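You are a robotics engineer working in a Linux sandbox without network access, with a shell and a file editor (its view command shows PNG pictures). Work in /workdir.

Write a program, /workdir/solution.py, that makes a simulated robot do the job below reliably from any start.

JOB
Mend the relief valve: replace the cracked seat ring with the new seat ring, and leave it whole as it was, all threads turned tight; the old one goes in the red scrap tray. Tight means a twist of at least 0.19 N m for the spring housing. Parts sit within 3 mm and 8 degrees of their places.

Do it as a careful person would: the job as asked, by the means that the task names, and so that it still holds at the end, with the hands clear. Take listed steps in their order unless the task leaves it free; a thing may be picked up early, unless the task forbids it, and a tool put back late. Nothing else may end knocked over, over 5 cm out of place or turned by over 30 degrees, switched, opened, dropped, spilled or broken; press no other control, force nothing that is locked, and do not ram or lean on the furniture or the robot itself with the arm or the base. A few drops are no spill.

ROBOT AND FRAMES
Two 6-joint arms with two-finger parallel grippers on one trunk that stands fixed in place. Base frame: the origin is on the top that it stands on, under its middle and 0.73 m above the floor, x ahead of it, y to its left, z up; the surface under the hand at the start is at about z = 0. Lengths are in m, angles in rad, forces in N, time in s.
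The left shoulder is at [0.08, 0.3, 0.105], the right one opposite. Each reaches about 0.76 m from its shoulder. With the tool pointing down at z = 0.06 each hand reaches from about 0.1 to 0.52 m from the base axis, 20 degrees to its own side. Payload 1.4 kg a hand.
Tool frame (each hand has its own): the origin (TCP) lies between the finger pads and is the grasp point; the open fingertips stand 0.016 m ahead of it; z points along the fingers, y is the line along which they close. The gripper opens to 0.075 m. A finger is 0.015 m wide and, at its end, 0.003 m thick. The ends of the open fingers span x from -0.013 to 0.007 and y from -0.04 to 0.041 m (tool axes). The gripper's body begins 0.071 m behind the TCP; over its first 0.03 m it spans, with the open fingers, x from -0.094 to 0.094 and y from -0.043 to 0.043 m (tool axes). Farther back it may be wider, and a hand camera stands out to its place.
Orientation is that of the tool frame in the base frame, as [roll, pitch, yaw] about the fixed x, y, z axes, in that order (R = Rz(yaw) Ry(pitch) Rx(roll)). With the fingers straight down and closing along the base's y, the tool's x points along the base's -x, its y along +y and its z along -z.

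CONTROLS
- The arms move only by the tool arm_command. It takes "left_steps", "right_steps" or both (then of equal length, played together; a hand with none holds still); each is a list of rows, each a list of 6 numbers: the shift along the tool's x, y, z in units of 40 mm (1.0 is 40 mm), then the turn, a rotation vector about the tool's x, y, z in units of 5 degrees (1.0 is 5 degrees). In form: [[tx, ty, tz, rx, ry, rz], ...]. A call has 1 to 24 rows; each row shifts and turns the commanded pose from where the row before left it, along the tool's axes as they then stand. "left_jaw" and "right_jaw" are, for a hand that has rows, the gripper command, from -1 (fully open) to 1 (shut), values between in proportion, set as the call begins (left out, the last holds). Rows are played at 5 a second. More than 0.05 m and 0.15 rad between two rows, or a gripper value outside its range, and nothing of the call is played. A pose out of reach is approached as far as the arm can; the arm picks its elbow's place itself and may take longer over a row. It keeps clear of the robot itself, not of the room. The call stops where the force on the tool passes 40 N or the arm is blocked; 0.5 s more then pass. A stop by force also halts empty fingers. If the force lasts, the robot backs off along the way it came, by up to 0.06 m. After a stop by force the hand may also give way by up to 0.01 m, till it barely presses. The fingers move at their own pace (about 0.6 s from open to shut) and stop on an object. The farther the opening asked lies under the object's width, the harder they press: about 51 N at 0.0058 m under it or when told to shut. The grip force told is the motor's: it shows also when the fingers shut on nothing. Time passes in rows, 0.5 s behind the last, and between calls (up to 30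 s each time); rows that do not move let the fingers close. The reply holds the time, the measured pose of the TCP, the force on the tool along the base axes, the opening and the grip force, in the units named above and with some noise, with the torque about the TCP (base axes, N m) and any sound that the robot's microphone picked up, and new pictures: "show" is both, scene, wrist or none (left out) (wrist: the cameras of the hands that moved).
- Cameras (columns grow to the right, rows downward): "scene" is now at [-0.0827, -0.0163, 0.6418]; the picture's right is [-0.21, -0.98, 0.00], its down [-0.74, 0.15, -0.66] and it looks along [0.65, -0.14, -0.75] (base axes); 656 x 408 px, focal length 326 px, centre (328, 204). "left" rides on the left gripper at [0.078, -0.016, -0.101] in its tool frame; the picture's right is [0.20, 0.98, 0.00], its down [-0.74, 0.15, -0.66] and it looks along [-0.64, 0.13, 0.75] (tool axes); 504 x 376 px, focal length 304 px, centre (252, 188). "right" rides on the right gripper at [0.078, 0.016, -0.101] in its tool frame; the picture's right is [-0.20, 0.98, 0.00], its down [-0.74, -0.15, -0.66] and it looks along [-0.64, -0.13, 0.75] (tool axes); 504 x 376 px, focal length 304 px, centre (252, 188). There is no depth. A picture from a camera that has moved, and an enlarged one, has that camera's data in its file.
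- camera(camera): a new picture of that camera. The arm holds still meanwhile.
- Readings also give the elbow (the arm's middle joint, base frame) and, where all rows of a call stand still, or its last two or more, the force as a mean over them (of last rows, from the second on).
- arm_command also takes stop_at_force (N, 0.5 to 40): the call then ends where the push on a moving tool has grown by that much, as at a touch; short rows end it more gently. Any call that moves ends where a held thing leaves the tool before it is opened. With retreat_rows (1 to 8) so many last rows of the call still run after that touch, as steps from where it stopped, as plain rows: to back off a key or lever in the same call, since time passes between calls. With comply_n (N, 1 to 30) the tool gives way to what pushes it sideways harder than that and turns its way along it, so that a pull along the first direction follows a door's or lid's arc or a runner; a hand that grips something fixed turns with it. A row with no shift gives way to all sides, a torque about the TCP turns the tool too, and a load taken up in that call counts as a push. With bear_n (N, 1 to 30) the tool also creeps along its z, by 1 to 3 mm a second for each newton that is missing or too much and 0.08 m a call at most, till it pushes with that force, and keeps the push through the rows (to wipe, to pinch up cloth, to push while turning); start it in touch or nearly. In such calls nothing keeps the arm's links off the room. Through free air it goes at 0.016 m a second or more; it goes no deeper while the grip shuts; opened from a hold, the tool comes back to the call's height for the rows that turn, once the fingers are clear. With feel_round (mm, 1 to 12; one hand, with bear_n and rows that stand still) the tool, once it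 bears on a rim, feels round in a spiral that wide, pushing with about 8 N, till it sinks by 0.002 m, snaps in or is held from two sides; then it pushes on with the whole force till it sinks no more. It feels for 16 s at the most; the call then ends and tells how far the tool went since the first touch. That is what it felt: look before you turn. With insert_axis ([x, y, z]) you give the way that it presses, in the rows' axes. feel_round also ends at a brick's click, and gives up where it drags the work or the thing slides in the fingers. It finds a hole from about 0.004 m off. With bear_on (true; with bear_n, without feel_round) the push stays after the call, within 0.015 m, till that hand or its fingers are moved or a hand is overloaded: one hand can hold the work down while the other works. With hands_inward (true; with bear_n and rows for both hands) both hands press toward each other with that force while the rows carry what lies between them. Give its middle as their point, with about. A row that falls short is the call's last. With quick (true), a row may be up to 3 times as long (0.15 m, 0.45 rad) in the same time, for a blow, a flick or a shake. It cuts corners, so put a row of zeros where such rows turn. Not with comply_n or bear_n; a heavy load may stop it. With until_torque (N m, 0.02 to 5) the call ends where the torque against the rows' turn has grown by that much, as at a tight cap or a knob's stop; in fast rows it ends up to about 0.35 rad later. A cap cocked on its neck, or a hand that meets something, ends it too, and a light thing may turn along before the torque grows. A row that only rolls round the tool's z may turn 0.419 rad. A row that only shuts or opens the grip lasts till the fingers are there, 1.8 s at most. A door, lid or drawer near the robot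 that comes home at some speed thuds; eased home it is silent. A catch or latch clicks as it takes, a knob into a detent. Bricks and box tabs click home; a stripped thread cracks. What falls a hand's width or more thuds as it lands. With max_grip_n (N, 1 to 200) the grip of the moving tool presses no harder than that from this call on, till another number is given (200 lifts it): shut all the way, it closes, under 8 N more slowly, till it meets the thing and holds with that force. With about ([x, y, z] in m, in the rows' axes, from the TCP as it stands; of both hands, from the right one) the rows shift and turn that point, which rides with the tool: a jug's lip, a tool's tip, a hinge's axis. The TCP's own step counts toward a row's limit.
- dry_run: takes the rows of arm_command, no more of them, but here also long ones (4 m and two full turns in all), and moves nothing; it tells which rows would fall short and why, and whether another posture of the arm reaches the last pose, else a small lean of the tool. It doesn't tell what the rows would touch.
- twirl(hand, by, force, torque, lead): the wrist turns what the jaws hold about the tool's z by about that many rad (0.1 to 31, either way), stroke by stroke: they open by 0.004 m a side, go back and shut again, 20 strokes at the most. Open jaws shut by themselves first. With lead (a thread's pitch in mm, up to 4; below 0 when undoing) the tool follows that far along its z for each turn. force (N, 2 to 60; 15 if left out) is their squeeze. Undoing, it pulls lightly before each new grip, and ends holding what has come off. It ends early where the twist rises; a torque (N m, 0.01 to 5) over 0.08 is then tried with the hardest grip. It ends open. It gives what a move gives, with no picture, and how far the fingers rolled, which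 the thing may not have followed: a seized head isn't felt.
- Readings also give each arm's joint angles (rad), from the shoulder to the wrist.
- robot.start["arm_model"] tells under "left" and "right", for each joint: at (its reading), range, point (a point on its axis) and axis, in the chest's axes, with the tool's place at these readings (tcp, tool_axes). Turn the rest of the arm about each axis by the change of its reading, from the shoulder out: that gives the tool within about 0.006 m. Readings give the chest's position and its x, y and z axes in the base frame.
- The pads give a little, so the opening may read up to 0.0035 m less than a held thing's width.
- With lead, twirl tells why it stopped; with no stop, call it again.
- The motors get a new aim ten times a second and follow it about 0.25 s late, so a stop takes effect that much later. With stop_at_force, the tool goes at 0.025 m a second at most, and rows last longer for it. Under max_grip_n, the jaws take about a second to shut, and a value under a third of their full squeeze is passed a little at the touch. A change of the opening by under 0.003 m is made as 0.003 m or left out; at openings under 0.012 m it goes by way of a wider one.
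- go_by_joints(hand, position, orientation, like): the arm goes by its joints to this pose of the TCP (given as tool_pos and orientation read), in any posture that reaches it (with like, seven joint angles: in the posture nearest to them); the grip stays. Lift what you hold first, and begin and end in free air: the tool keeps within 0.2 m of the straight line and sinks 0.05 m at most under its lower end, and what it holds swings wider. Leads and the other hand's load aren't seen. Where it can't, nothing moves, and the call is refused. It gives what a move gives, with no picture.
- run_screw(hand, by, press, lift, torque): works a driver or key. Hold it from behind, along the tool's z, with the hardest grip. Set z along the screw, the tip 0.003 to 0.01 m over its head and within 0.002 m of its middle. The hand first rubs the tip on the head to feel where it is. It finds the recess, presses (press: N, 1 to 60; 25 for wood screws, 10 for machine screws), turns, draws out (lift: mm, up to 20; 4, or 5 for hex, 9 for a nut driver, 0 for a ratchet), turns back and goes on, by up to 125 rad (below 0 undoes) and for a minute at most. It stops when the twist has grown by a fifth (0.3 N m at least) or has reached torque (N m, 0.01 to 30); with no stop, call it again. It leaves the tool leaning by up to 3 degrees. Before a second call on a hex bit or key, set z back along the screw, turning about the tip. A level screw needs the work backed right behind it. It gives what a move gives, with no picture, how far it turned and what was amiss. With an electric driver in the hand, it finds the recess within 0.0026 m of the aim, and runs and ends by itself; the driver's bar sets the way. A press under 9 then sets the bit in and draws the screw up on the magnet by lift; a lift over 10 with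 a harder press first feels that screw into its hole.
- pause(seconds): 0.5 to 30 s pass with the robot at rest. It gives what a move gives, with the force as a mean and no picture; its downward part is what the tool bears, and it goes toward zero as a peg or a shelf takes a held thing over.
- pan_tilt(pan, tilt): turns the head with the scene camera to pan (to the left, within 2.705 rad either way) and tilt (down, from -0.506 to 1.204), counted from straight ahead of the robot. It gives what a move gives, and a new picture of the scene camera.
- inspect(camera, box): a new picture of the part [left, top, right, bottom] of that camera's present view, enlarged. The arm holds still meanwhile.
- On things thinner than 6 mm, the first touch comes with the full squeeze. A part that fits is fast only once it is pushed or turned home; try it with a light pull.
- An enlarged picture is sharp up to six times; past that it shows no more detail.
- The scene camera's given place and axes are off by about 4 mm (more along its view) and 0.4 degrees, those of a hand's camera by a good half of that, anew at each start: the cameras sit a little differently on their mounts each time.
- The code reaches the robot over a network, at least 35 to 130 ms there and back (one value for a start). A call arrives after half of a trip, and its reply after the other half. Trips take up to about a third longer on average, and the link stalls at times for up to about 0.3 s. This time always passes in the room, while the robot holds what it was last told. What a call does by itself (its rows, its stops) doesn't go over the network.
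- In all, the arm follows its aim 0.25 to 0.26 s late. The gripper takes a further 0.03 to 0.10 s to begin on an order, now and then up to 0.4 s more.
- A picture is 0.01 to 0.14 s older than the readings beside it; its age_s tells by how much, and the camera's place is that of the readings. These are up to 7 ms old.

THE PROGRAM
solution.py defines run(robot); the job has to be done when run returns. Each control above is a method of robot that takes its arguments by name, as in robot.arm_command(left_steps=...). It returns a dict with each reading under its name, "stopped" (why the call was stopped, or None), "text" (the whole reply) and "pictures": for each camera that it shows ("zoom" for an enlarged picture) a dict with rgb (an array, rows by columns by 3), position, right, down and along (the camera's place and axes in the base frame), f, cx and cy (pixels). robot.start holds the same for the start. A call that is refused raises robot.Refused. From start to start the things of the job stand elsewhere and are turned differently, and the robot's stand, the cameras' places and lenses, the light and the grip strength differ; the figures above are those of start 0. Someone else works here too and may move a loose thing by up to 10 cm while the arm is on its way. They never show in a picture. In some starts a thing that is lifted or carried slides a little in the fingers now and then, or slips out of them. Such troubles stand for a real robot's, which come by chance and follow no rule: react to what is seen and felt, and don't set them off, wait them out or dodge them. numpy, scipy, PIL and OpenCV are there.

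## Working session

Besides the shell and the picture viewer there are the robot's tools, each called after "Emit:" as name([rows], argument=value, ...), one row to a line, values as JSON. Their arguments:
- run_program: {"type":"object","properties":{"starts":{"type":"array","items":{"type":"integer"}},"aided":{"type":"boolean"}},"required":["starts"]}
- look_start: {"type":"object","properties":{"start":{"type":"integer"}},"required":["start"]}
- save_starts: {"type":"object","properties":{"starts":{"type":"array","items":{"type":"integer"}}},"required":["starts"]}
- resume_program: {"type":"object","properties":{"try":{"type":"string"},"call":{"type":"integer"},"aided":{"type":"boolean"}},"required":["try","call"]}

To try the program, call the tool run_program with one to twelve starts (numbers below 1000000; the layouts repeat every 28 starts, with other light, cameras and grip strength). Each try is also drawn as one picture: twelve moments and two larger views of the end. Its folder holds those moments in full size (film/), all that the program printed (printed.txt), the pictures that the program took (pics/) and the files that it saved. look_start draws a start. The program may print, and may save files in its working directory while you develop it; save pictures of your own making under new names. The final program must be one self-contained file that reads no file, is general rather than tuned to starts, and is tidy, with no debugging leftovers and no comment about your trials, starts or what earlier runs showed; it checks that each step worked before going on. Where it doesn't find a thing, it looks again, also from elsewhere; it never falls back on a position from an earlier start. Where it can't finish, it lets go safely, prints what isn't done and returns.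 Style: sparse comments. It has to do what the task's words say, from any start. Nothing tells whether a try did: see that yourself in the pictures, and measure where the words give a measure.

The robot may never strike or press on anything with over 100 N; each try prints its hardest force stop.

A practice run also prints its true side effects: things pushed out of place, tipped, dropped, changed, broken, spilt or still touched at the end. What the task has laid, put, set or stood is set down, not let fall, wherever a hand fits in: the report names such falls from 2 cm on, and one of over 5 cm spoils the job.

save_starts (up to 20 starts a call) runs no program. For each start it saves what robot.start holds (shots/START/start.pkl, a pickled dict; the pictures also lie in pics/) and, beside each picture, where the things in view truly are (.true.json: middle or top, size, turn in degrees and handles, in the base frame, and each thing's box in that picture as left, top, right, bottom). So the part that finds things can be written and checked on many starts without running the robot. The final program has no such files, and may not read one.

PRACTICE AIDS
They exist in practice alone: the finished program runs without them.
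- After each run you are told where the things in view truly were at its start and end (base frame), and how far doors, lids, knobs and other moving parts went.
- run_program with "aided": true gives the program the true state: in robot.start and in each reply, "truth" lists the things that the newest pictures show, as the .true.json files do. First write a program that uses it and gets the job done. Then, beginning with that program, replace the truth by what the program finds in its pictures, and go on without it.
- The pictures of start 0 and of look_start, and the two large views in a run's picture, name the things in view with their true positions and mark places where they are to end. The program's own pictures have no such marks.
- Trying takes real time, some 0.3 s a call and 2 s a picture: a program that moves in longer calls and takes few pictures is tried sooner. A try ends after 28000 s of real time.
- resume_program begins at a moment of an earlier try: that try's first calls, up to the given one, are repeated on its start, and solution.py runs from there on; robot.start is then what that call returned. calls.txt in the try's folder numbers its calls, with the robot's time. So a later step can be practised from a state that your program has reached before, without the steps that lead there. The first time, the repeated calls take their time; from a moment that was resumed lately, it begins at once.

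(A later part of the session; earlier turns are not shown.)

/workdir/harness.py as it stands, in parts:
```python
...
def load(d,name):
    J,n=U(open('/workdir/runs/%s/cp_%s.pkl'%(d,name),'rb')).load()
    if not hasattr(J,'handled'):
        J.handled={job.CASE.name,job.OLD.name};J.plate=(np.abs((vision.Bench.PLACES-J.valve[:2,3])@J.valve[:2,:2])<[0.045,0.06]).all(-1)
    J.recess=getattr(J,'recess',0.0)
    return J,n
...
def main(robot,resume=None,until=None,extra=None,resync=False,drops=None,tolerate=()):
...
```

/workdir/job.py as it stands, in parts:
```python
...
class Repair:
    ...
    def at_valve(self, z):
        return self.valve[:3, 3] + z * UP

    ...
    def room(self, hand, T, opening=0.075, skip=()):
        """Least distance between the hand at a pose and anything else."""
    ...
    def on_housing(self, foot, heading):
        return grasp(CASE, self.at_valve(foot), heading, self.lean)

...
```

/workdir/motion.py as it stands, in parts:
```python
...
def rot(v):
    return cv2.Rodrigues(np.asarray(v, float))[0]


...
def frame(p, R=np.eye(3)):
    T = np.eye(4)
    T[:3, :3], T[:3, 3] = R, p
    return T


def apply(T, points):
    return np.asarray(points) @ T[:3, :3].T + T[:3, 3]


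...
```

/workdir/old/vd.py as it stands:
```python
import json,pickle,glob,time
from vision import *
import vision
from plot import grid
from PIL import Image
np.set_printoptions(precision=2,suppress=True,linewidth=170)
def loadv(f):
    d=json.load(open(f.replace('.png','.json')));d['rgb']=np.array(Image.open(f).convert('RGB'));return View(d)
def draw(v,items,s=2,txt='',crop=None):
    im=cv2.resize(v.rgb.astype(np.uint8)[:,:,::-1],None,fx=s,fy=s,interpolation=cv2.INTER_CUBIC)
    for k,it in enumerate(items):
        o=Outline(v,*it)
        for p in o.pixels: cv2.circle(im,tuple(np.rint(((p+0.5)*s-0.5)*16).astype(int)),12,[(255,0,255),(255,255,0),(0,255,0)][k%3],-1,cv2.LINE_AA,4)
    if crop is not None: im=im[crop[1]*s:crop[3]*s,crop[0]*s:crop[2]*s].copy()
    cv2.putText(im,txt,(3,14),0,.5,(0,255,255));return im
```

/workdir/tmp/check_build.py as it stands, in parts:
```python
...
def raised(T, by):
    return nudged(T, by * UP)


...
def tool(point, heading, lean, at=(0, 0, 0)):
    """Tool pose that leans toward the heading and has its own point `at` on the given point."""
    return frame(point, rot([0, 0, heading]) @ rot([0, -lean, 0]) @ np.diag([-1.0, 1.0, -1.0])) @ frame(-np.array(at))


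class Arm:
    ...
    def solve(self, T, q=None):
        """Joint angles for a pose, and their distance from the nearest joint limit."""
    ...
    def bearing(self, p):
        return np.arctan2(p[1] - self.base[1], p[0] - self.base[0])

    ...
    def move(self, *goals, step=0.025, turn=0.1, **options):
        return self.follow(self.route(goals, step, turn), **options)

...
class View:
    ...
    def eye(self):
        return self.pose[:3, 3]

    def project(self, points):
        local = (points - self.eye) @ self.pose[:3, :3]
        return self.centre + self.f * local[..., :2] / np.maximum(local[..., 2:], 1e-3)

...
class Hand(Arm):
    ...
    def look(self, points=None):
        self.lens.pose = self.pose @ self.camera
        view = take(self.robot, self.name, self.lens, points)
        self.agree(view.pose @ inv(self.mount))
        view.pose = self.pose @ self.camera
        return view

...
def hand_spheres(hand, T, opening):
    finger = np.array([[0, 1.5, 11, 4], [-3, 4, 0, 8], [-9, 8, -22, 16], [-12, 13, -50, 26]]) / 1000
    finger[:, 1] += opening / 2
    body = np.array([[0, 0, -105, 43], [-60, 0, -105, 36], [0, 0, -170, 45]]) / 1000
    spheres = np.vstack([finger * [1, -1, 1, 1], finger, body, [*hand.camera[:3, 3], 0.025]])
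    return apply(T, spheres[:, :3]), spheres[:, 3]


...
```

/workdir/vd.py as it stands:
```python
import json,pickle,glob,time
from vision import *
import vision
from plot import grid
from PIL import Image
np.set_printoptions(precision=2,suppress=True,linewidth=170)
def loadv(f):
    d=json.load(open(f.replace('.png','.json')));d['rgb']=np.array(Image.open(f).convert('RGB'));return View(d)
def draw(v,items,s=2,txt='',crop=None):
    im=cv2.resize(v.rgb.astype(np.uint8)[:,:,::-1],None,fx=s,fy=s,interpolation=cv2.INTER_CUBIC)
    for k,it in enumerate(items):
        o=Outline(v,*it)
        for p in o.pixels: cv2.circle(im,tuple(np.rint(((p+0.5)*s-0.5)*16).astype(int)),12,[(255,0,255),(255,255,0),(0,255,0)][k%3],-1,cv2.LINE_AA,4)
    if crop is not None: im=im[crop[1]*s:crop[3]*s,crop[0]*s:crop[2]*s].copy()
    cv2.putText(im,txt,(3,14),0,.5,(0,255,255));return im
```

View /workdir/runs/066_start3026/film.png

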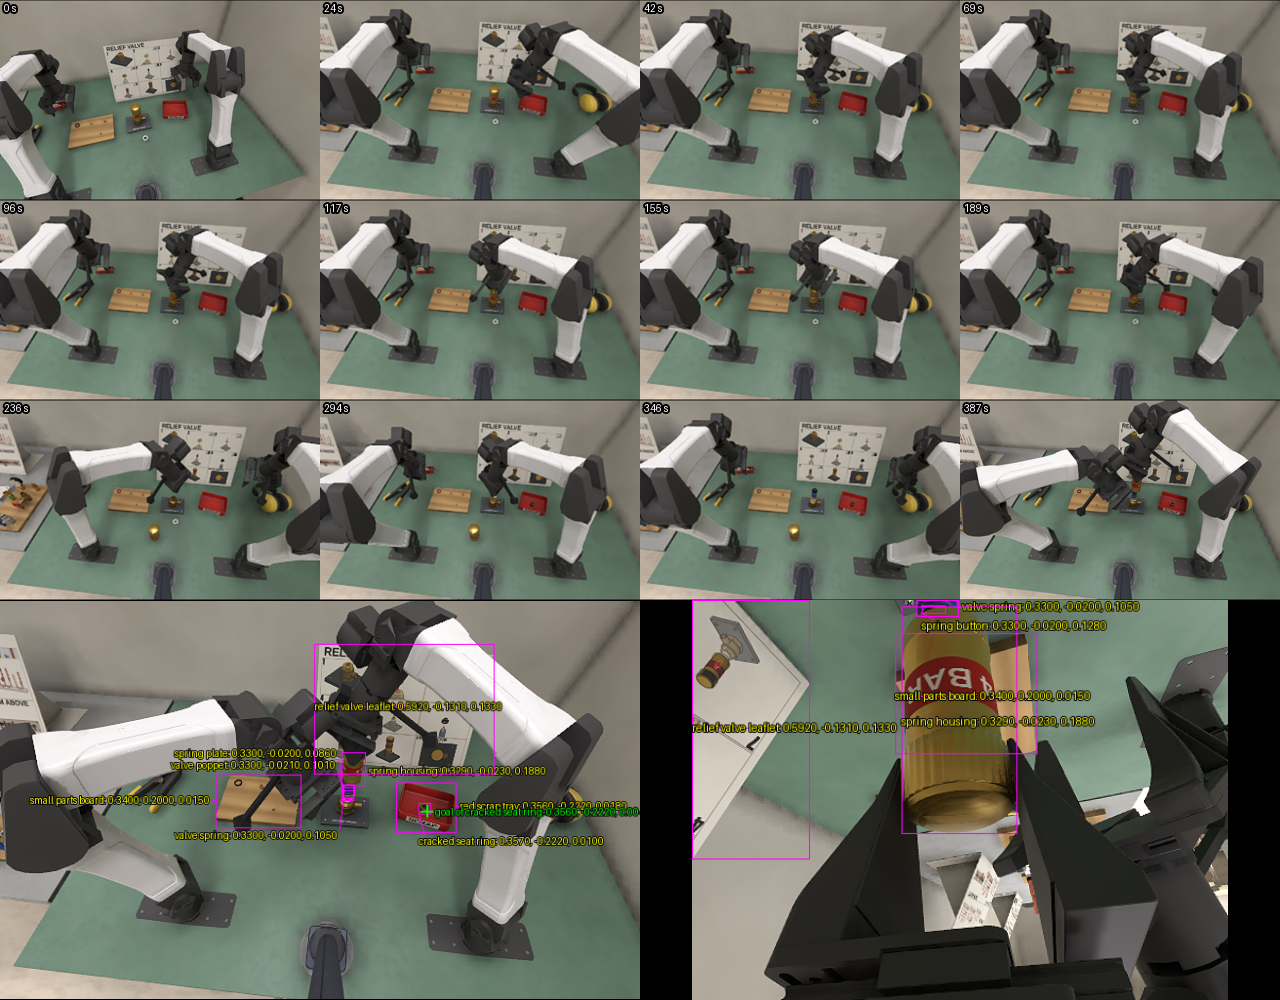

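```bash
cd /workdir && cat > gapstat.py <<'EOF'
import sys,glob,os,pickle,numpy as np
import harness,job,motion
from motion import *
def joints(h,q):
    R,t,points=np.eye(3),np.zeros(3),[]
    for axis,point,angle in zip(h.axes,h.points,q-h.zero):
        points.append(R@point+t);R=R@rot(axis*angle);t=points[-1]-R@point
    return np.array(points),frame(t,R)@h.home
def model(h,q,op):
    P,T=joints(h,q);S=[];N=[]
    for nm,a,b,r,n in (('upper',P[1],P[2],.04,6),('fore',P[2],P[3],.04,8),('w45',P[3],P[4],.035,3),('w56',P[4],P[5],.035,3),('neck',P[5],apply(T,[0,0,-.1]),.04,3)):
        for s in np.linspace(0,1,n): S.append([*(a+(b-a)*s),r]);N.append(nm)
    for x in np.linspace(-.079,.079,6):
        for y in (-.028,0,.028): S.append([*apply(T,[x,y,-.086]),.015]);N.append('box%+.0f'%(x*1e3))
    c,r=job.hand_spheres(h,T,op)
    for i in (*range(8),11): S.append([*c[i],r[i]]);N.append('finger' if i<8 else 'cam')
    return np.array(S),N
def gap(hs,qs,ops):
    (A,a),(B,b)=(model(h,q,o) for h,q,o in zip(hs,qs,ops))
    D=norm(A[:,None,:3]-B[:,:3],axis=-1)-A[:,3:]-B[:,3];i,j=np.unravel_index(D.argmin(),D.shape)
    return D.min(),a[i],b[j]
if __name__=='__main__':
  for b in sys.argv[1:]:
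    for d in sorted(glob.glob('runs/%s_start*'%b)):
        if not (os.path.exists(d+'/mot.pkl') and os.path.exists(d+'/cp_prepare.pkl')): continue
        J,_=harness.load(d[5:],'prepare');M=pickle.load(open(d+'/mot.pkl','rb'))
        q={h.name:h.zero for h in J.hands};op={'left':.075,'right':.075};out=[]
        for m in M:
            q[m['h']]=m['q'];op[m['h']]=m['op']
            out.append((*gap(J.hands,[q['left'],q['right']],[op['left'],op['right']]),m['n'],q[J.main.name][5]))
        w=min(out);print(d[5:].ljust(14),'main',J.main.name.ljust(5),'gap %.0f'%(w[0]*1e3),w[1:4],'roll %.2f'%w[4], 'valve',J.valve[:2,3].round(2))
EOF
python gapstat.py 059 062 065
```

```text
059_start235   main right gap 33 ('box-79', 'finger', 282) roll 0.51 valve [ 0.34 -0.02]
059_start255   main left  gap 35 ('finger', 'box-79', 335) roll 0.17 valve [0.34 0.19]
059_start265   main right gap 38 ('box-79', 'finger', 278) roll 0.27 valve [ 0.33 -0.02]
059_start283   main left  gap 33 ('finger', 'box-79', 249) roll 0.32 valve [0.33 0.18]
059_start286   main left  gap 35 ('finger', 'box-79', 299) roll 0.37 valve [0.33 0.19]
059_start308   main right gap 43 ('box-79', 'finger', 276) roll 0.25 valve [ 0.34 -0.02]
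059_start309   main left  gap 39 ('finger', 'box-79', 294) roll -0.03 valve [0.32 0.17]
059_start310   main right gap 55 ('box-79', 'finger', 230) roll 0.03 valve [ 0.33 -0.02]
059_start311   main left  gap 29 ('box+47', 'box-79', 268) roll 0.46 valve [0.33 0.18]
059_start315   main left  gap 35 ('box+47', 'box-79', 272) roll 0.44 valve [0.33 0.18]
059_start316   main right gap 29 ('box-79', 'finger', 311) roll 0.33 valve [ 0.33 -0.02]
062_start1011  main left  gap 27 ('box+47', 'box-79', 239) roll 0.46 valve [0.33 0.17]
062_start203   main left  gap 38 ('finger', 'box-79', 262) roll 0.30 valve [0.33 0.18]
062_start314   main left  gap 24 ('box-79', 'box-79', 276) roll -0.22 valve [0.32 0.17]
062_start316   main right gap 28 ('box-79', 'finger', 262) roll 0.32 valve [ 0.33 -0.02]
065_start24    main right gap 51 ('box-79', 'finger', 277) roll 0.23 valve [ 0.33 -0.02]
065_start27    main left  gap 28 ('box+47', 'box-79', 238) roll 0.46 valve [0.33 0.18]
065_start3020  main right gap 48 ('box-79', 'finger', 260) roll 0.28 valve [ 0.33 -0.02]
065_start3021  main left  gap 30 ('box+47', 'box-79', 281) roll 0.43 valve [0.32 0.18]
065_start3022  main right gap 38 ('box-79', 'finger', 282) roll 0.23 valve [ 0.33 -0.02]
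065_start3023  main left  gap 34 ('box+47', 'box-79', 252) roll 0.38 valve [0.33 0.18]
065_start3024  main right gap 94 ('upper', 'w45', 108) roll -1.01 valve [ 0.33 -0.02]
065_start3025  main left  gap 33 ('box+47', 'box-79', 261) roll 0.45 valve [0.33 0.18]
065_start3026  main right gap 31 ('box-79', 'box-79', 324) roll -0.68 valve [ 0.33 -0.02]
065_start3027  main left  gap 36 ('box+47', 'box-79', 269) roll 0.37 valve [0.33 0.18]
065_start3028  main right gap 37 ('box-79', 'finger', 255) roll 0.34 valve [ 0.33 -0.02]
065_start3029  main right gap 50 ('box-79', 'finger', 237) roll 0.22 valve [ 0.33 -0.02]
```

View /workdir/runs/066_start3026/film/11_387s.png

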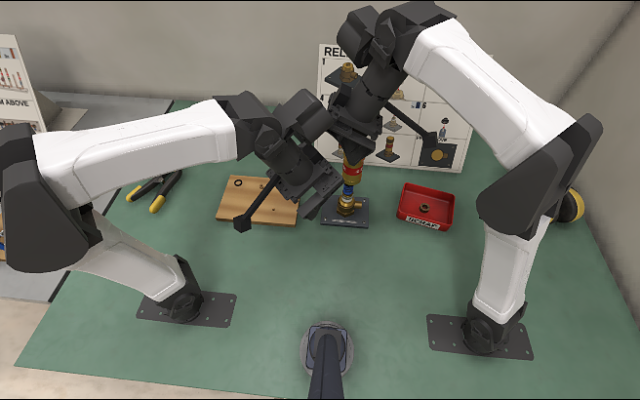

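```bash
cd /workdir && python - <<'EOF'
import cv2,pickle,numpy as np,harness,gapstat as g
from motion import *
np.set_printoptions(precision=3,suppress=True,linewidth=170)
im=cv2.imread('runs/066_start3026/film/11_387s.png');print(im.shape)
cv2.imwrite('tmp/z.png',cv2.resize(im[0:240,200:480],None,fx=4,fy=4,interpolation=cv2.INTER_CUBIC))
J,_=harness.load('065_start3026','prepare')
L,R=J.hands
for ql,qr in (([0.85,-0.176,1.826,1.068,1.501,0.0],[0.714,0.312,1.018,1.438,1.232,-0.681]),([0.853,-0.185,1.908,0.92,1.51,-0.003],[0.714,0.312,1.018,1.438,1.232,-0.681]),([0.853,-0.185,1.908,0.92,1.51,-0.003],[0.714,0.312,1.058,1.433,1.253,-0.682]),([0.853,-0.185,1.908,0.92,1.51,-0.003],[0.714,0.249,1.348,1.208,1.24,-0.676])):
    ql,qr=np.array(ql),np.array(qr)
    (A,a),(B,b)=g.model(L,ql,.075),g.model(R,qr,.044)
    D=norm(A[:,None,:3]-B[:,:3],axis=-1)-A[:,3:]-B[:,3]
    best={}
    for i in range(len(a)):
        for j in range(len(b)):
            k=(a[i][:3],b[j][:3]);best[k]=min(best.get(k,9),D[i,j])
    print([(k,round(v*1e3)) for k,v in sorted(best.items(),key=lambda x:x[1])[:6]])
    Pl,Tl=g.joints(L,ql);Pr,Tr=g.joints(R,qr)
    print('left joints',Pl[3:],Tl[:3,3]);print('right',Pr[3:],Tr[:3,3]);print('left wrist in right tool',apply(inv(Tr),Pl[3:]))
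print('wrist points in own tool',apply(inv(Tl),Pl[3:]))
EOF
```

```text
(400, 640, 3)
[(('w45', 'box'), 47), (('w56', 'box'), 47), (('box', 'fin'), 51), (('box', 'box'), 68), (('nec', 'box'), 71), (('w45', 'nec'), 82)]
left joints [[0.207 0.133 0.405]
 [0.251 0.083 0.354]
 [0.235 0.097 0.306]] [0.237 0.081 0.169]
right [[ 0.305 -0.087  0.473]
 [ 0.353 -0.046  0.418]
 [ 0.327 -0.053  0.373]] [ 0.328 -0.029  0.237]
left wrist in right tool [[-0.209  0.14  -0.076]
 [-0.146  0.091 -0.053]
 [-0.134  0.107 -0.004]]
[(('box', 'fin'), 44), (('w45', 'box'), 44), (('w56', 'box'), 44), (('nec', 'box'), 71), (('box', 'box'), 71), (('w56', 'fin'), 75)]
left joints [[0.206 0.132 0.387]
 [0.252 0.079 0.341]
 [0.239 0.091 0.291]] [0.249 0.068 0.155]
right [[ 0.305 -0.087  0.473]
 [ 0.353 -0.046  0.418]
 [ 0.327 -0.053  0.373]] [ 0.328 -0.029  0.237]
left wrist in right tool [[-0.2    0.14  -0.06 ]
 [-0.136  0.088 -0.043]
 [-0.122  0.102  0.006]]
[(('w45', 'box'), 45), (('w56', 'box'), 45), (('box', 'fin'), 45), (('box', 'box'), 62), (('nec', 'box'), 67), (('nec', 'fin'), 78)]
left joints [[0.206 0.132 0.387]
 [0.252 0.079 0.341]
 [0.239 0.091 0.291]] [0.249 0.068 0.155]
right [[ 0.309 -0.084  0.464]
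 [ 0.355 -0.044  0.407]
 [ 0.328 -0.053  0.363]] [ 0.328 -0.034  0.226]
left wrist in right tool [[-0.206  0.143 -0.075]
 [-0.143  0.09  -0.056]
 [-0.13   0.104 -0.006]]
[(('box', 'box'), 33), (('box', 'fin'), 52), (('w56', 'box'), 56), (('nec', 'box'), 56), (('w45', 'box'), 57), (('box', 'nec'), 69)]
left joints [[0.206 0.132 0.387]
 [0.252 0.079 0.341]
 [0.239 0.091 0.291]] [0.249 0.068 0.155]
right [[ 0.31  -0.083  0.414]
 [ 0.357 -0.043  0.358]
 [ 0.33  -0.051  0.313]] [ 0.328 -0.031  0.176]
left wrist in right tool [[-0.225  0.146 -0.117]
 [-0.163  0.093 -0.099]
 [-0.149  0.106 -0.049]]
wrist points in own tool [[-0.044 -0.005 -0.24 ]
 [-0.083  0.    -0.166]
 [-0.044  0.    -0.131]]
```

View /workdir/tmp/z.png

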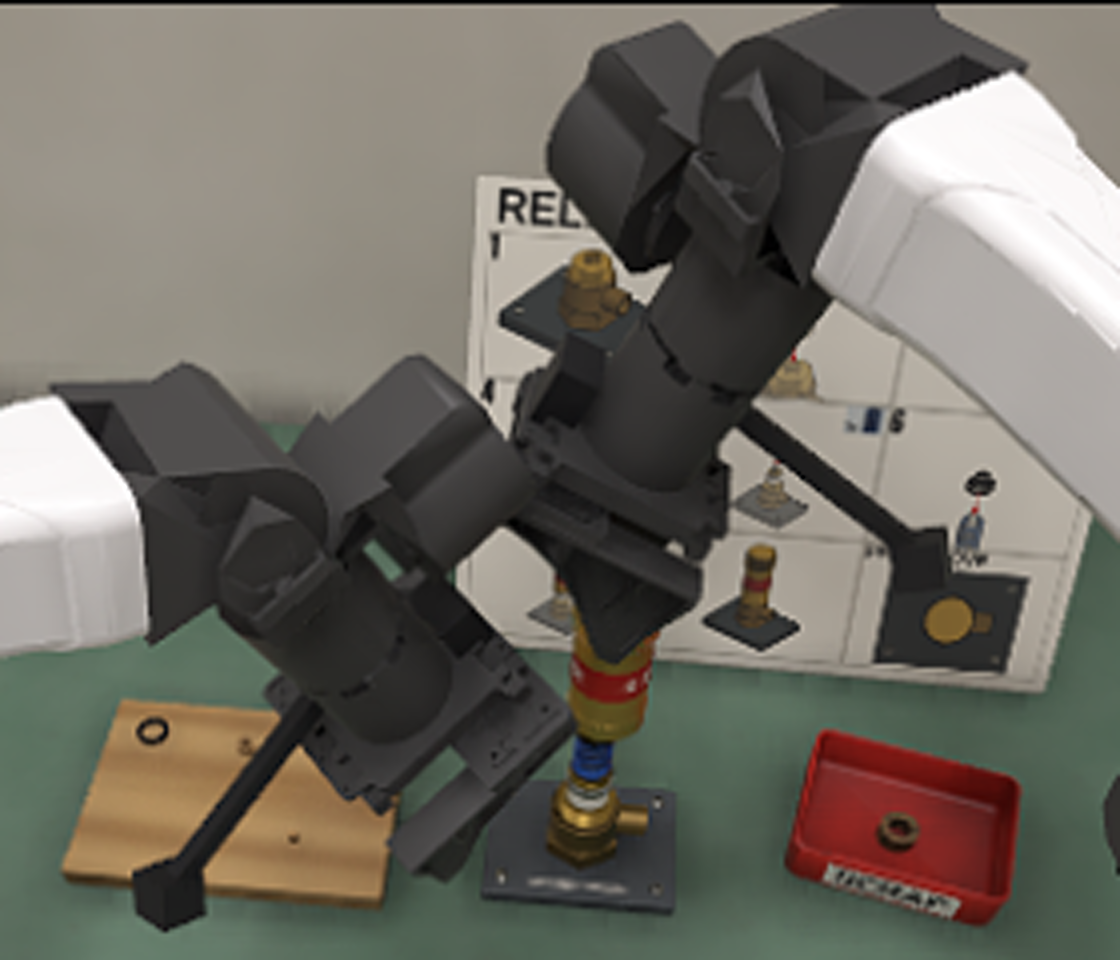

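```bash
cd /workdir && cat > gap2.py <<'EOF'
import sys,glob,os,pickle,numpy as np
import harness,job,motion,gapstat as g
from motion import *
np.set_printoptions(precision=2,suppress=True,linewidth=190)
def spheres(hand,T,opening):
    c,r=job.hand_spheres(hand,T,opening)
    more=np.array([[-75,25,-86,25],[-75,-25,-86,25],[75,25,-86,25],[75,-25,-86,25],[-83,0,-166,50],[-44,0,-240,45]])/1000
    return np.vstack([c,apply(T,more[:,:3])]),np.r_[r,more[:,3]]
NAMES=['f']*8+['body','bump','neck','cam','c-','c-','c+','c+','wrist','w4']
def gap(a,Ta,oa,b,Tb,ob):
    (A,ra),(B,rb)=spheres(a,Ta,oa),spheres(b,Tb,ob)
    D=norm(A[:,None]-B,axis=-1)-ra[:,None]-rb;i,j=np.unravel_index(D.argmin(),D.shape)
    return D.min(),NAMES[i],NAMES[j]
if __name__=='__main__':
  for b in sys.argv[1:]:
    for d in sorted(glob.glob('runs/%s_start*'%b)):
        if not (os.path.exists(d+'/mot.pkl') and os.path.exists(d+'/cp_prepare.pkl')): continue
        J,_=harness.load(d[5:],'prepare');M=pickle.load(open(d+'/mot.pkl','rb'));L,R=J.hands
        T={h.name:h.home for h in J.hands};op={'left':.075,'right':.075};out=[];post=[]
        for m in M:
            T[m['h']]=m['pose'];op[m['h']]=m['op']
            out.append((*gap(L,T['left'],op['left'],R,T['right'],op['right']),m['n']))
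            h=L if m['h']=='left' else R;c,r=spheres(h,m['pose'],m['op']);k=(norm(c[:,:2],axis=1)-r);post.append((k.min(),NAMES[k.argmin()],m['n']))
        w=min(out);p=min(post);print(d[5:].ljust(14),'main',J.main.name.ljust(5),'gap %.0f'%(w[0]*1e3),w[1:4],'  post axis %.0f'%(p[0]*1e3),p[1:], [('%.0f'%(o[0]*1e3),)+o[1:] for o in out if o[3] in (263,266)] if '3026' in d else '')
EOF
python gap2.py 059 062 065
```

```text
059_start235   main right gap 28 ('c-', 'neck', 283)   post axis 104 ('cam', 17) 
059_start255   main left  gap 37 ('f', 'c-', 335)   post axis -40 ('w4', 153) 
059_start265   main right gap 37 ('c-', 'f', 244)   post axis 93 ('cam', 151) 
059_start283   main left  gap 35 ('neck', 'c-', 273)   post axis 144 ('cam', 19) 
059_start286   main left  gap 34 ('c+', 'c-', 273)   post axis 154 ('c+', 21) 
059_start308   main right gap 38 ('c-', 'f', 252)   post axis 107 ('cam', 20) 
059_start309   main left  gap 38 ('f', 'c-', 294)   post axis 146 ('c+', 168) 
059_start310   main right gap 39 ('c-', 'f', 230)   post axis 77 ('f', 209) 
059_start311   main left  gap 23 ('c+', 'c-', 268)   post axis 149 ('c+', 19) 
059_start315   main left  gap 18 ('c+', 'c-', 284)   post axis 108 ('f', 254) 
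059_start316   main right gap 38 ('c-', 'f', 282)   post axis 95 ('cam', 17) 
062_start1011  main left  gap 23 ('c+', 'c-', 239)   post axis 141 ('cam', 19) 
062_start203   main left  gap 33 ('c+', 'c-', 262)   post axis 107 ('f', 105) 
062_start314   main left  gap 9 ('c-', 'wrist', 247)   post axis 139 ('cam', 21) 
062_start316   main right gap 36 ('c-', 'f', 245)   post axis 94 ('cam', 17) 
065_start24    main right gap 39 ('c-', 'f', 324)   post axis 95 ('c+', 17) 
065_start27    main left  gap 25 ('c+', 'c-', 238)   post axis 149 ('c+', 19) 
065_start3020  main right gap 38 ('c-', 'f', 260)   post axis 97 ('cam', 17) 
065_start3021  main left  gap 29 ('c+', 'c-', 281)   post axis 138 ('c+', 174) 
065_start3022  main right gap 37 ('c-', 'f', 282)   post axis 101 ('c+', 20) 
065_start3023  main left  gap 33 ('neck', 'c-', 280)   post axis 149 ('c+', 21) 
065_start3024  main right gap 150 ('c+', 'wrist', 123)   post axis 54 ('w4', 107) 
065_start3025  main left  gap 25 ('c+', 'c-', 261)   post axis 149 ('c+', 164) 
065_start3026  main right gap 10 ('c-', 'c-', 291)   post axis 75 ('f', 241) [('13', 'wrist', 'c-', 263), ('12', 'wrist', 'c-', 266)]
065_start3027  main left  gap 32 ('neck', 'c-', 306)   post axis 146 ('c+', 21) 
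065_start3028  main right gap 38 ('c-', 'f', 255)   post axis 96 ('cam', 17) 
065_start3029  main right gap 36 ('c-', 'f', 265)   post axis 100 ('cam', 17) 
```

```bash
cd /workdir && awk -F'[][ ]' '$2>=135 && $2<=175' runs/059_start255/log.txt | cut -c1-170 | head -50; python - <<'EOF'
import pickle,numpy as np
np.set_printoptions(precision=0,suppress=True,linewidth=170)
M=pickle.load(open('runs/059_start255/mot.pkl','rb'))
for m in M:
    if 146<=m['n']<=175:
        print(m['n'],m['h'][0],{None:'J',True:'F',False:'i'}[m['free']],'p',m['pose'][:3,3]*1e3,'z',m['pose'][:3,2]*100,'aim-q',(m['aims'][0]-m['q'])*1e3,'F',np.array(m['F']))
EOF
```

```text
[136 248]   fit036 see_held sup 0.66 [ 0.   0.9 -0.3 -2.7 -0.6  0.9]
[136 248]   fit037 see_held sup 0.66 [ 0.   0.9  7.7 -2.3 -0.7  0.6]
[136 248] held [-70.22  -0.31  32.75] axis [ 0.88  0.01 -0.47] op 43.2
[138 249]   fit038 see_held sup 0.65 [ 0.   1.1 -0.5 -1.2  0.1  0.6]
[138 249]   fit039 see_held sup 0.65 [ 0.   1.2  7.5 -0.4  0.   0.2]
[138 249] held [-70.27  -0.33  32.73] axis [ 0.88  0.01 -0.47] op 43.2
[140 251]   fit040 see_held sup 0.64 [ 0.   1.3 -0.6 -0.5  2.9  0.9]
[140 251]   fit041 see_held sup 0.63 [0.1 1.4 7.3 0.4 2.8 0.6]
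[140 251] held [-70.47  -0.25  32.79] axis [ 0.88  0.01 -0.47] op 43.2
[142 252]   fit042 see_held sup 0.60 [ 0.3  1.2 -0.4 -1.8 -1.2  0.2]
[142 252]   fit043 see_held sup 0.59 [ 0.3  1.3  7.5 -0.5 -1.5 -0. ]
[142 252] held [-70.32  -0.21  32.77] axis [ 0.88  0.01 -0.47] op 43.2
[144 254]   fit044 see_held sup 0.57 [-0.1  1.5 -0.2 -0.5  1.6 -0. ]
[144 254]   fit045 see_held sup 0.56 [-0.   1.6  7.8  0.8  1.4 -0. ]
[144 254] held [-70.25  -0.17  32.67] axis [ 0.88  0.01 -0.47] op 43.2
[146 255]   fit046 see_held sup 0.58 [ 0.2  1.2 -0.3 -1.   1.7 -0. ]
[146 255]   fit047 see_held sup 0.59 [ 0.2  1.3  7.6  0.3  1.6 -0. ]
[146 255] held [-70.39  -0.13  32.65] axis [ 0.88  0.01 -0.47] op 43.2
[148 257]   fit048 see_held sup 0.58 [ 0.2  1.1 -0.2 -1.4 -1.3  0. ]
[148 257]   fit049 see_held sup 0.60 [ 0.2  1.2  7.7 -0.3 -1.6  0. ]
[148 257] held [-70.34  -0.13  32.7 ] axis [ 0.88  0.01 -0.47] op 43.2
[158 270]   fit050 find sup 0.85 [-2.3 -1.7  1.4  0.   0.   0. ]
[160 273] choose [ 0.26 -0.1   0.  ] swing 0.00 lean 0.45 merit 3.0
[163 279]   fit051 close_in sup 0.80 [ 0.8 -2.1  3.2  0.   0.   0. ]
[165 281]   fit052 close_in sup 0.73 [-1.   0.3 -1.1  0.   0.   0. ]
[167 282]   fit053 close_in sup 0.78 [-1.2 -0.3 -0.2  0.   0.   0. ]
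[170 286]   fit054 see_held sup 0.79 [ 0.   0.1  0.5 -7.4  8.6 -0. ]
[170 286] held [30.28 -0.86 70.67] axis [-0.43  0.01 -0.9 ] op 44.6
[172 288]   fit055 see_held sup 0.78 [ 0.4  0.5 -0.4  1.9  4.1  0. ]
[172 288] held [30.36 -0.99 70.81] axis [-0.43  0.01 -0.9 ] op 44.6
[172 288] lift risen 11.6 slid [ 0.08 -0.13  0.14  3.19  3.25 -0.51] op 44.6
147 r F p [263. -92.  86.] z [ 80. -36. -47.] aim-q [ 3.  4.  5.  4. 60. 11.] F [-0.  1. -1.]
149 r F p [265. -92.  82.] z [ 82. -36. -45.] aim-q [ -4.  15.  17. -41.  27.  -6.] F [-1. -1.  3.]
150 r F p [265. -92.  82.] z [ 82. -36. -45.] aim-q [-2.  1.  0. -1.  2. -2.] F [ 1.  1. -1.]
151 r J p [265. -93.  83.] z [ 82. -37. -44.] aim-q [ -1.   0.   2. -12.   1.  -9.] F [ 0. -1.  1.]
152 r F p [228. -77. 105.] z [ 81. -37. -45.] aim-q [ 6. 15. -7.  2.  2. 13.] F [ 2. -6.  1.]
153 r F p [227. -78. 165.] z [ 89. -27. -38.] aim-q [  4.  -7. -10.  11.  19.  13.] F [-0.  2. -2.]
155 r F p [ 358. -300.  167.] z [ 42.  -1. -91.] aim-q [ -8. -15.  16. -23. -18.   1.] F [6. 1. 4.]
156 l F p [312. 460. 165.] z [ 36.  23. -90.] aim-q [ 3.  6. -4.  7. -5.  6.] F [-2. -0. -3.]
159 l F p [313. 463. 168.] z [ 37.  24. -90.] aim-q [ -0. -12.  -5. -10.   8.   0.] F [ 2. -2. -3.]
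161 l F p [245. -67. 165.] z [ 20. -38. -90.] aim-q [  1.  21. -26.  13.   3. -12.] F [-2.  5. -3.]
162 l F p [247. -69. 143.] z [ 20. -38. -90.] aim-q [ -6. -16.  16. -17.  -8. -10.] F [ 1. -4.  2.]
164 l F p [256. -86. 107.] z [ 20. -38. -90.] aim-q [ -4.  15.   5. -10.  -8.  -7.] F [ 1. -3.  2.]
166 l F p [259. -97.  79.] z [ 19. -38. -90.] aim-q [ 2. 13.  3. -7. -7.  0.] F [-1.  3.  1.]
168 l F p [259. -97.  80.] z [ 20. -38. -90.] aim-q [-2. -0.  3. -3. -2. -2.] F [-1.  0. -1.]
169 l J p [259. -97.  80.] z [ 19. -38. -90.] aim-q [-0. -0.  2. -2.  1. -1.] F [ 0. -0.  0.]
171 l F p [261. -97.  91.] z [ 20. -38. -90.] aim-q [ -0. -34. -25.  -7.   0.   0.] F [ 0. -1. -6.]
174 l F p [338. 189. 163.] z [ 22. -39. -89.] aim-q [ -4. -17.  -3.   4.  -2.  -6.] F [ 3. -2. -0.]
175 l F p [336. 191. 191.] z [ 21. -38. -90.] aim-q [  1.  -2. -26.  -6.   6.  -3.] F [-6.  0. -8.]
```

```bash
cd /workdir && grep -n "class Hand" -A75 vision.py
```

```text
273:class Hand(Arm):
274-    """An arm with its camera; each sight of the valve corrects the model of the arm."""
275-
276-    def __init__(self, robot, name):
277-        super().__init__(robot, name)
278-        self.lens = View(robot.start["pictures"][name])
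279-        self.mount = self.camera = inv(self.pose) @ self.lens.pose
280-        self.doubt = np.diag(np.r_[[0.03] * 6, 0.005, 0.005, 0.002] ** 2)
281-        self.sighted, self.part, self.held = self.q, None, None
282-
283-    @property
284-    def carried(self):
285-        return self.pose @ self.held
286-
287-    @property
288-    def lean(self):
289-        """The lean of the tool at which the held part is upright."""
290-        return np.arccos(-self.held[2, 2])
291-
292-    def holds(self):
293-        return abs(self.opening - self.part.width) < self.part.play
294-
295-    def look(self, points=None):
296-        self.lens.pose = self.pose @ self.camera
297-        view = take(self.robot, self.name, self.lens, points)
298-        self.agree(view.pose @ inv(self.mount))
299-        view.pose = self.pose @ self.camera
300-        return view
301-
302-    def fingers(self):
303-        hull = FINGER_HULL + [0, self.opening / 2, 0]
304-        return [convex_blocker(apply(self.pose, corners)) for corners in (hull, hull * [1, -1, 1], PALM)]
305-
306-    def find_fingers(self):
307-        reach = self.opening / 2 + 0.015
308-        view = self.look(apply(self.pose, [[0.008, y, z] for y in (-reach, reach) for z in (-0.015, 0.028)]))
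309-        seen, support, _ = fit(view, finger_shape(self.opening), self.pose, loose(0.003))
310-        if support > 0.6:
311-            self.camera = inv(seen) @ view.pose
312-        return support > 0.6
313-
314-    def slopes(self, point):
315-        T, J = self.forward(self.q)
316-        return np.block([[J[:3] + np.cross(J[3:].T, point - T[:3, 3]).T, np.eye(3)], [J[3:], np.zeros((3, 3))]])
317-
318-    def sight(self, view, shape, pose, blockers=()):
319-        """Corrects the arm's model, and the view with it, from a thing whose pose is known."""
320-        drift = 0.002 + 0.004 * min(np.abs(self.q - self.sighted).max(), 1.0)
321-        doubt = self.doubt + np.diag(np.r_[[drift] * 6, [0.0005] * 3] ** 2)
322-        G = self.slopes(pose[:3, 3])
323-        spread = np.linalg.cholesky(G @ doubt @ G.T)
324-        seen, support, knowledge = fit(view, shape, pose, spread, [*self.fingers(), *blockers])
325-        if support < 0.55:
326-            return False
327-        true = pose @ inv(seen) @ self.pose
328-        H = self.slopes(true[:3, 3])
329-        for _ in range(3):
330-            step = doubt @ H.T @ np.linalg.solve(H @ doubt @ H.T, twist(self.pose, true))
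331-            self.offsets, self.shift = self.offsets + step[:6], self.shift + step[6:]
332-        self.doubt, self.sighted = inv(inv(doubt) + G.T @ knowledge @ G), self.q
333-        view.pose = self.pose @ self.camera
334-        return True
335-
336-
337-class Bench:
338-    """One view of the table, sorted by colour and laid out flat."""
339-    CELL, CORNER = 0.002, np.array([-0.02, -0.62])
340-    PLACES = np.stack(np.mgrid[:360, :700], -1) * CELL + CORNER
341-
342-    def __init__(self, view):
343-        self.view = view
344-        rgb = cv2.GaussianBlur(view.rgb, (0, 0), 0.8) + 6
345-        green = (rgb[..., 1] > 1.07 * rgb[..., 0]) & (rgb[..., 1] > 1.04 * rgb[..., 2]) & (rgb[..., 1] > 50)
346-        mat = np.median(rgb[green], 0) if green.mean() > 0.01 else rgb.mean() * np.array([0.9, 1.1, 0.92])
347-        tone = np.log(rgb / mat)
348-        light = tone[..., 1]
```

```bash
cd /workdir && cat > solution.py <<'EOF'
import sys; sys.path.insert(0,'/workdir')
import cv2,pickle
from job import *
def run(robot):
    J=Repair(robot);h=J.hands[1]
    for i,(p,hd,ln) in enumerate((((0.2,-0.42,0.25),1.0,0.3),((0.2,-0.36,0.22),1.4,0.6))):
        T=tool(p,hd,ln);print(h.solve(T)[1])
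    for i,(p,hd,ln) in enumerate((((0.28,-0.15,0.2),2.3,0.3),((0.17,-0.06,0.25),2.9,0.35))):
        T=tool(p,hd,ln);print(h.solve(T)[1])
        if h.solve(T)[1]<0: continue
        h.move(raised(h.pose,0.06));h.move(T);v=h.look();print(h.reply['text'][-300:])
        im=v.rgb[:,:,::-1].astype(np.uint8).copy()
        for x in (0,-0.1,-0.2):
            for z in np.arange(0,0.4,0.05):
                u=v.project(np.array([[x,0,z]]))[0]
                if np.abs(u).max()<3000: cv2.circle(im,tuple(int(k) for k in u),2,(0,0,255) if x==0 else (0,255,255),-1)
        cv2.imwrite('post%d.png'%i,im)
EOF
```

```text
(no output)
```

Emit:
run_program(starts=[0])

```text
start 0: the program ran to its end; ended at 0 s after 0 calls; force stops 0; side effects: none; picture: runs/067_start0/film.png
truly, at the start (base frame, m): spring housing middle [0.33, -0.02, 0.097], turned -90.0 degrees; scrap top [0.259, -0.209, 0.004], turned -99.0 degrees; small parts board middle [0.34, 0.2, 0.015], turned -90.0 degrees; red scrap tray middle [0.259, -0.209, 0.018], turned -99.0 degrees; hex key set middle [0.54, 0.4, 0.014], turned -80.0 degrees; spring clamp middle [0.369, 0.5, 0.012], turned -20.0 degrees; ear defenders middle [0.42, -0.51, 0.041], turned -78.0 degrees; relief valve leaflet middle [0.572, -0.092, 0.133], turned -87.0 degrees
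truly, at the end (base frame, m): spring housing middle [0.33, -0.02, 0.097], turned -90.0 degrees; scrap top [0.259, -0.209, 0.004], turned -99.0 degrees; small parts board middle [0.34, 0.2, 0.015], turned -90.0 degrees; red scrap tray middle [0.259, -0.209, 0.018], turned -99.0 degrees; hex key set middle [0.54, 0.4, 0.014], turned -80.0 degrees; spring clamp middle [0.369, 0.5, 0.012], turned -20.0 degrees; ear defenders middle [0.42, -0.51, 0.041], turned -78.0 degrees; relief valve leaflet middle [0.572, -0.092, 0.133], turned -87.0 degrees
-0.39438534930061375
-0.5027909425605597
-0.15348644643813114
-0.4183403295901176
```

```bash
cd /workdir && cat > solution.py <<'EOF'
import sys; sys.path.insert(0,'/workdir')
import cv2,pickle
from job import *
def run(robot):
    J=Repair(robot);h=J.hands[1];best=[]
    for x,y,z,hd,ln in product((0.1,0.15,0.2),(-0.15,-0.1,-0.05),(0.18,0.22),np.arange(1.6,3.2,0.1),(0,0.2,0.4)):
        T=tool((x,y,z),hd,ln);q,m=h.solve(T)
        if m>0.05 and np.hypot(x,y)>0.2:
            C=T@h.camera;d=np.array([-0.06,0,0.1])-C[:3,3];best.append((d@C[:3,2]/norm(d),x,y,z,hd,ln))
    _,x,y,z,hd,ln=max(best);print(max(best));T=tool((x,y,z),hd,ln)
    h.move(raised(h.pose,0.06));h.move(T);v=h.look()
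    im=v.rgb[:,:,::-1].astype(np.uint8).copy()
    for x in (0,-0.1,-0.2):
        for z in np.arange(0,0.4,0.05):
            u=v.project(np.array([[x,0,z]]))[0]
            if np.abs(u).max()<3000: cv2.circle(im,tuple(int(k) for k in u),2,(0,0,255) if x==0 else (0,255,255),-1)
    cv2.imwrite('post.png',cv2.resize(im,None,fx=1.5,fy=1.5))
EOF
```

```text
(no output)
```

Emit:
run_program(starts=[0])

```text
start 0: the program crashed; ended at 0 s after 0 calls; force stops 0; side effects: none; picture: runs/068_start0/film.png
truly, at the start (base frame, m): spring housing middle [0.33, -0.02, 0.097], turned -90.0 degrees; scrap top [0.259, -0.209, 0.004], turned -99.0 degrees; small parts board middle [0.34, 0.2, 0.015], turned -90.0 degrees; red scrap tray middle [0.259, -0.209, 0.018], turned -99.0 degrees; hex key set middle [0.54, 0.4, 0.014], turned -80.0 degrees; spring clamp middle [0.369, 0.5, 0.012], turned -20.0 degrees; ear defenders middle [0.42, -0.51, 0.041], turned -78.0 degrees; relief valve leaflet middle [0.572, -0.092, 0.133], turned -87.0 degrees
truly, at the end (base frame, m): spring housing middle [0.33, -0.02, 0.097], turned -90.0 degrees; scrap top [0.259, -0.209, 0.004], turned -99.0 degrees; small parts board middle [0.34, 0.2, 0.015], turned -90.0 degrees; red scrap tray middle [0.259, -0.209, 0.018], turned -99.0 degrees; hex key set middle [0.54, 0.4, 0.014], turned -80.0 degrees; spring clamp middle [0.369, 0.5, 0.012], turned -20.0 degrees; ear defenders middle [0.42, -0.51, 0.041], turned -78.0 degrees; relief valve leaflet middle [0.572, -0.092, 0.133], turned -87.0 degrees
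(np.float64(0.9058509212846664), 0.15, -0.15, 0.18, np.float64(2.0000000000000004), 0.4)
Traceback (most recent call last):
  File "solution.py", line 11, in run
    h.move(raised(h.pose,0.06));h.move(T);v=h.look()
    ~~~~~~^^^^^^^^^^^^^^^^^^^^^
  File "/workdir/motion.py", line 199, in move
    return self.follow(self.route(goals, step, turn), **options)
                       ~~~~~~~~~~^^^^^^^^^^^^^^^^^^^
  File "/workdir/motion.py", line 193, in route
    raise Trouble(f"the {self.name} arm cannot reach where it has to go")
motion.Trouble: the right arm cannot reach where it has to go
```

```bash
cd /workdir && sed -i 's/h.move(raised(h.pose,0.06));/h.move(h.reachable(raised(h.pose,0.06)));/' solution.py
```

```text
(no output)
```

Emit:
run_program(starts=[0])

```text
start 0: the program ran to its end; ended at 7 s after 3 calls; force stops 0; side effects: none; picture: runs/069_start0/film.png
truly, at the start (base frame, m): spring housing middle [0.33, -0.02, 0.097], turned -90.0 degrees; scrap top [0.259, -0.209, 0.004], turned -99.0 degrees; small parts board middle [0.34, 0.2, 0.015], turned -90.0 degrees; red scrap tray middle [0.259, -0.209, 0.018], turned -99.0 degrees; hex key set middle [0.54, 0.4, 0.014], turned -80.0 degrees; spring clamp middle [0.369, 0.5, 0.012], turned -20.0 degrees; ear defenders middle [0.42, -0.51, 0.041], turned -78.0 degrees; relief valve leaflet middle [0.572, -0.092, 0.133], turned -87.0 degrees
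truly, at the end (base frame, m): spring housing middle [0.33, -0.02, 0.097], turned -90.0 degrees; small parts board middle [0.34, 0.2, 0.015], turned -90.0 degrees; hex key set middle [0.54, 0.4, 0.014], turned -80.0 degrees; red scrap tray middle [0.259, -0.209, 0.018], turned -99.0 degrees; spring clamp middle [0.369, 0.5, 0.012], turned -20.0 degrees; relief valve leaflet middle [0.572, -0.092, 0.133], turned -87.0 degrees
(np.float64(0.9058509212846664), 0.15, -0.15, 0.18, np.float64(2.0000000000000004), 0.4)
```

```bash
cd /workdir && cp old/solution_063.py solution.py; cp runs/069_start0/post.png tmp/z.png
```

```text
(no output)
```

View /workdir/tmp/z.png

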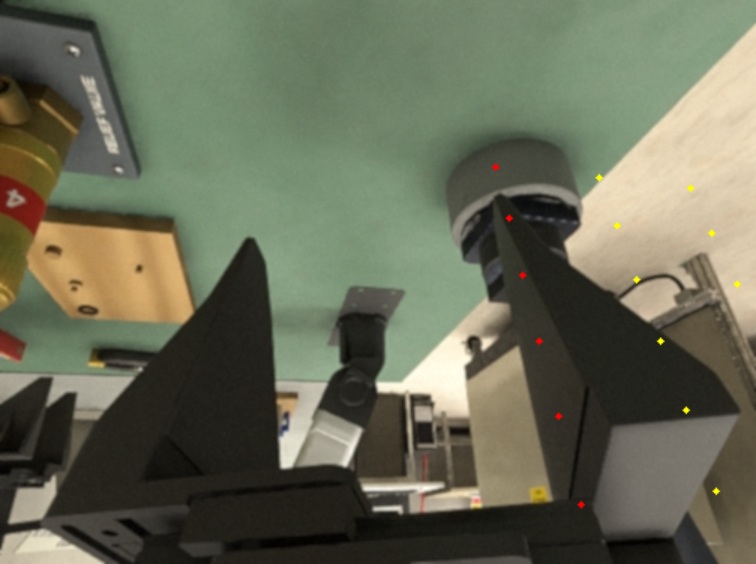

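```bash
cd /workdir && cat > t_watch.py <<'EOF'
import harness,job,gap2,numpy as np
from job import *
for d in ('065_start3026','065_start27','062_start314'):
    J,_=harness.load(d,'fit_poppet');J.parked=None;m,w=J.main,J.helper;print(d,m.name,'middle-bearing %.2f'%(J.middle-m.bearing(J.at_valve(0))),'lean',J.lean)
    for at in ((-0.1,0,0.11),(-0.12,0,0.135),(-0.14,0,0.155)):
        for lean in (0.25,0.4,0.55,0.7):
            row=[]
            for turn in (-0.7,-0.35,0,0.35,0.7):
                mains=[J.on_housing(z,J.middle+turn) for z in (0.16,0.11,0.057)]
                res=[]
                for swing in (0,-0.4,0.4):
                    T=tool(J.at_valve(0.08),w.bearing(J.at_valve(0))+swing,lean,at)
                    res.append(min(gap2.gap(w,T,0.075,m,M,0.044)[0] for M in mains))
                row.append('%3.0f/%3.0f/%3.0f'%tuple(np.array(res)*1e3))
            T=tool(J.at_valve(0.08),w.bearing(J.at_valve(0)),lean,at)
            print(' ',at,lean,' '.join(row),'margin %.2f room %.0f tcp z %.3f'%(w.solve(T)[1],J.room(w,T)*1e3,T[2,3]))
EOF
python t_watch.py
```

```text
065_start3026 right middle-bearing 0.00 lean 0.45Traceback (most recent call last):
  File "/workdir/t_watch.py", line 16, in <module>
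    print(' ',at,lean,' '.join(row),'margin %.2f room %.0f tcp z %.3f'%(w.solve(T)[1],J.room(w,T)*1e3,T[2,3]))
                                                                                      ~~~~~~^^^^^
  File "/workdir/job.py", line 225, in room
    posts.append((self.valve[:2, 3], 0.024, self.valve_top))
                                            ^^^^^^^^^^^^^^
  File "/workdir/job.py", line 85, in valve_top
    return max([SEAT + 0.005] + [part.z + part.height for part in self.fitted])
                                 ^^^^^^
AttributeError: 'OldPart' object has no attribute 'z'
```

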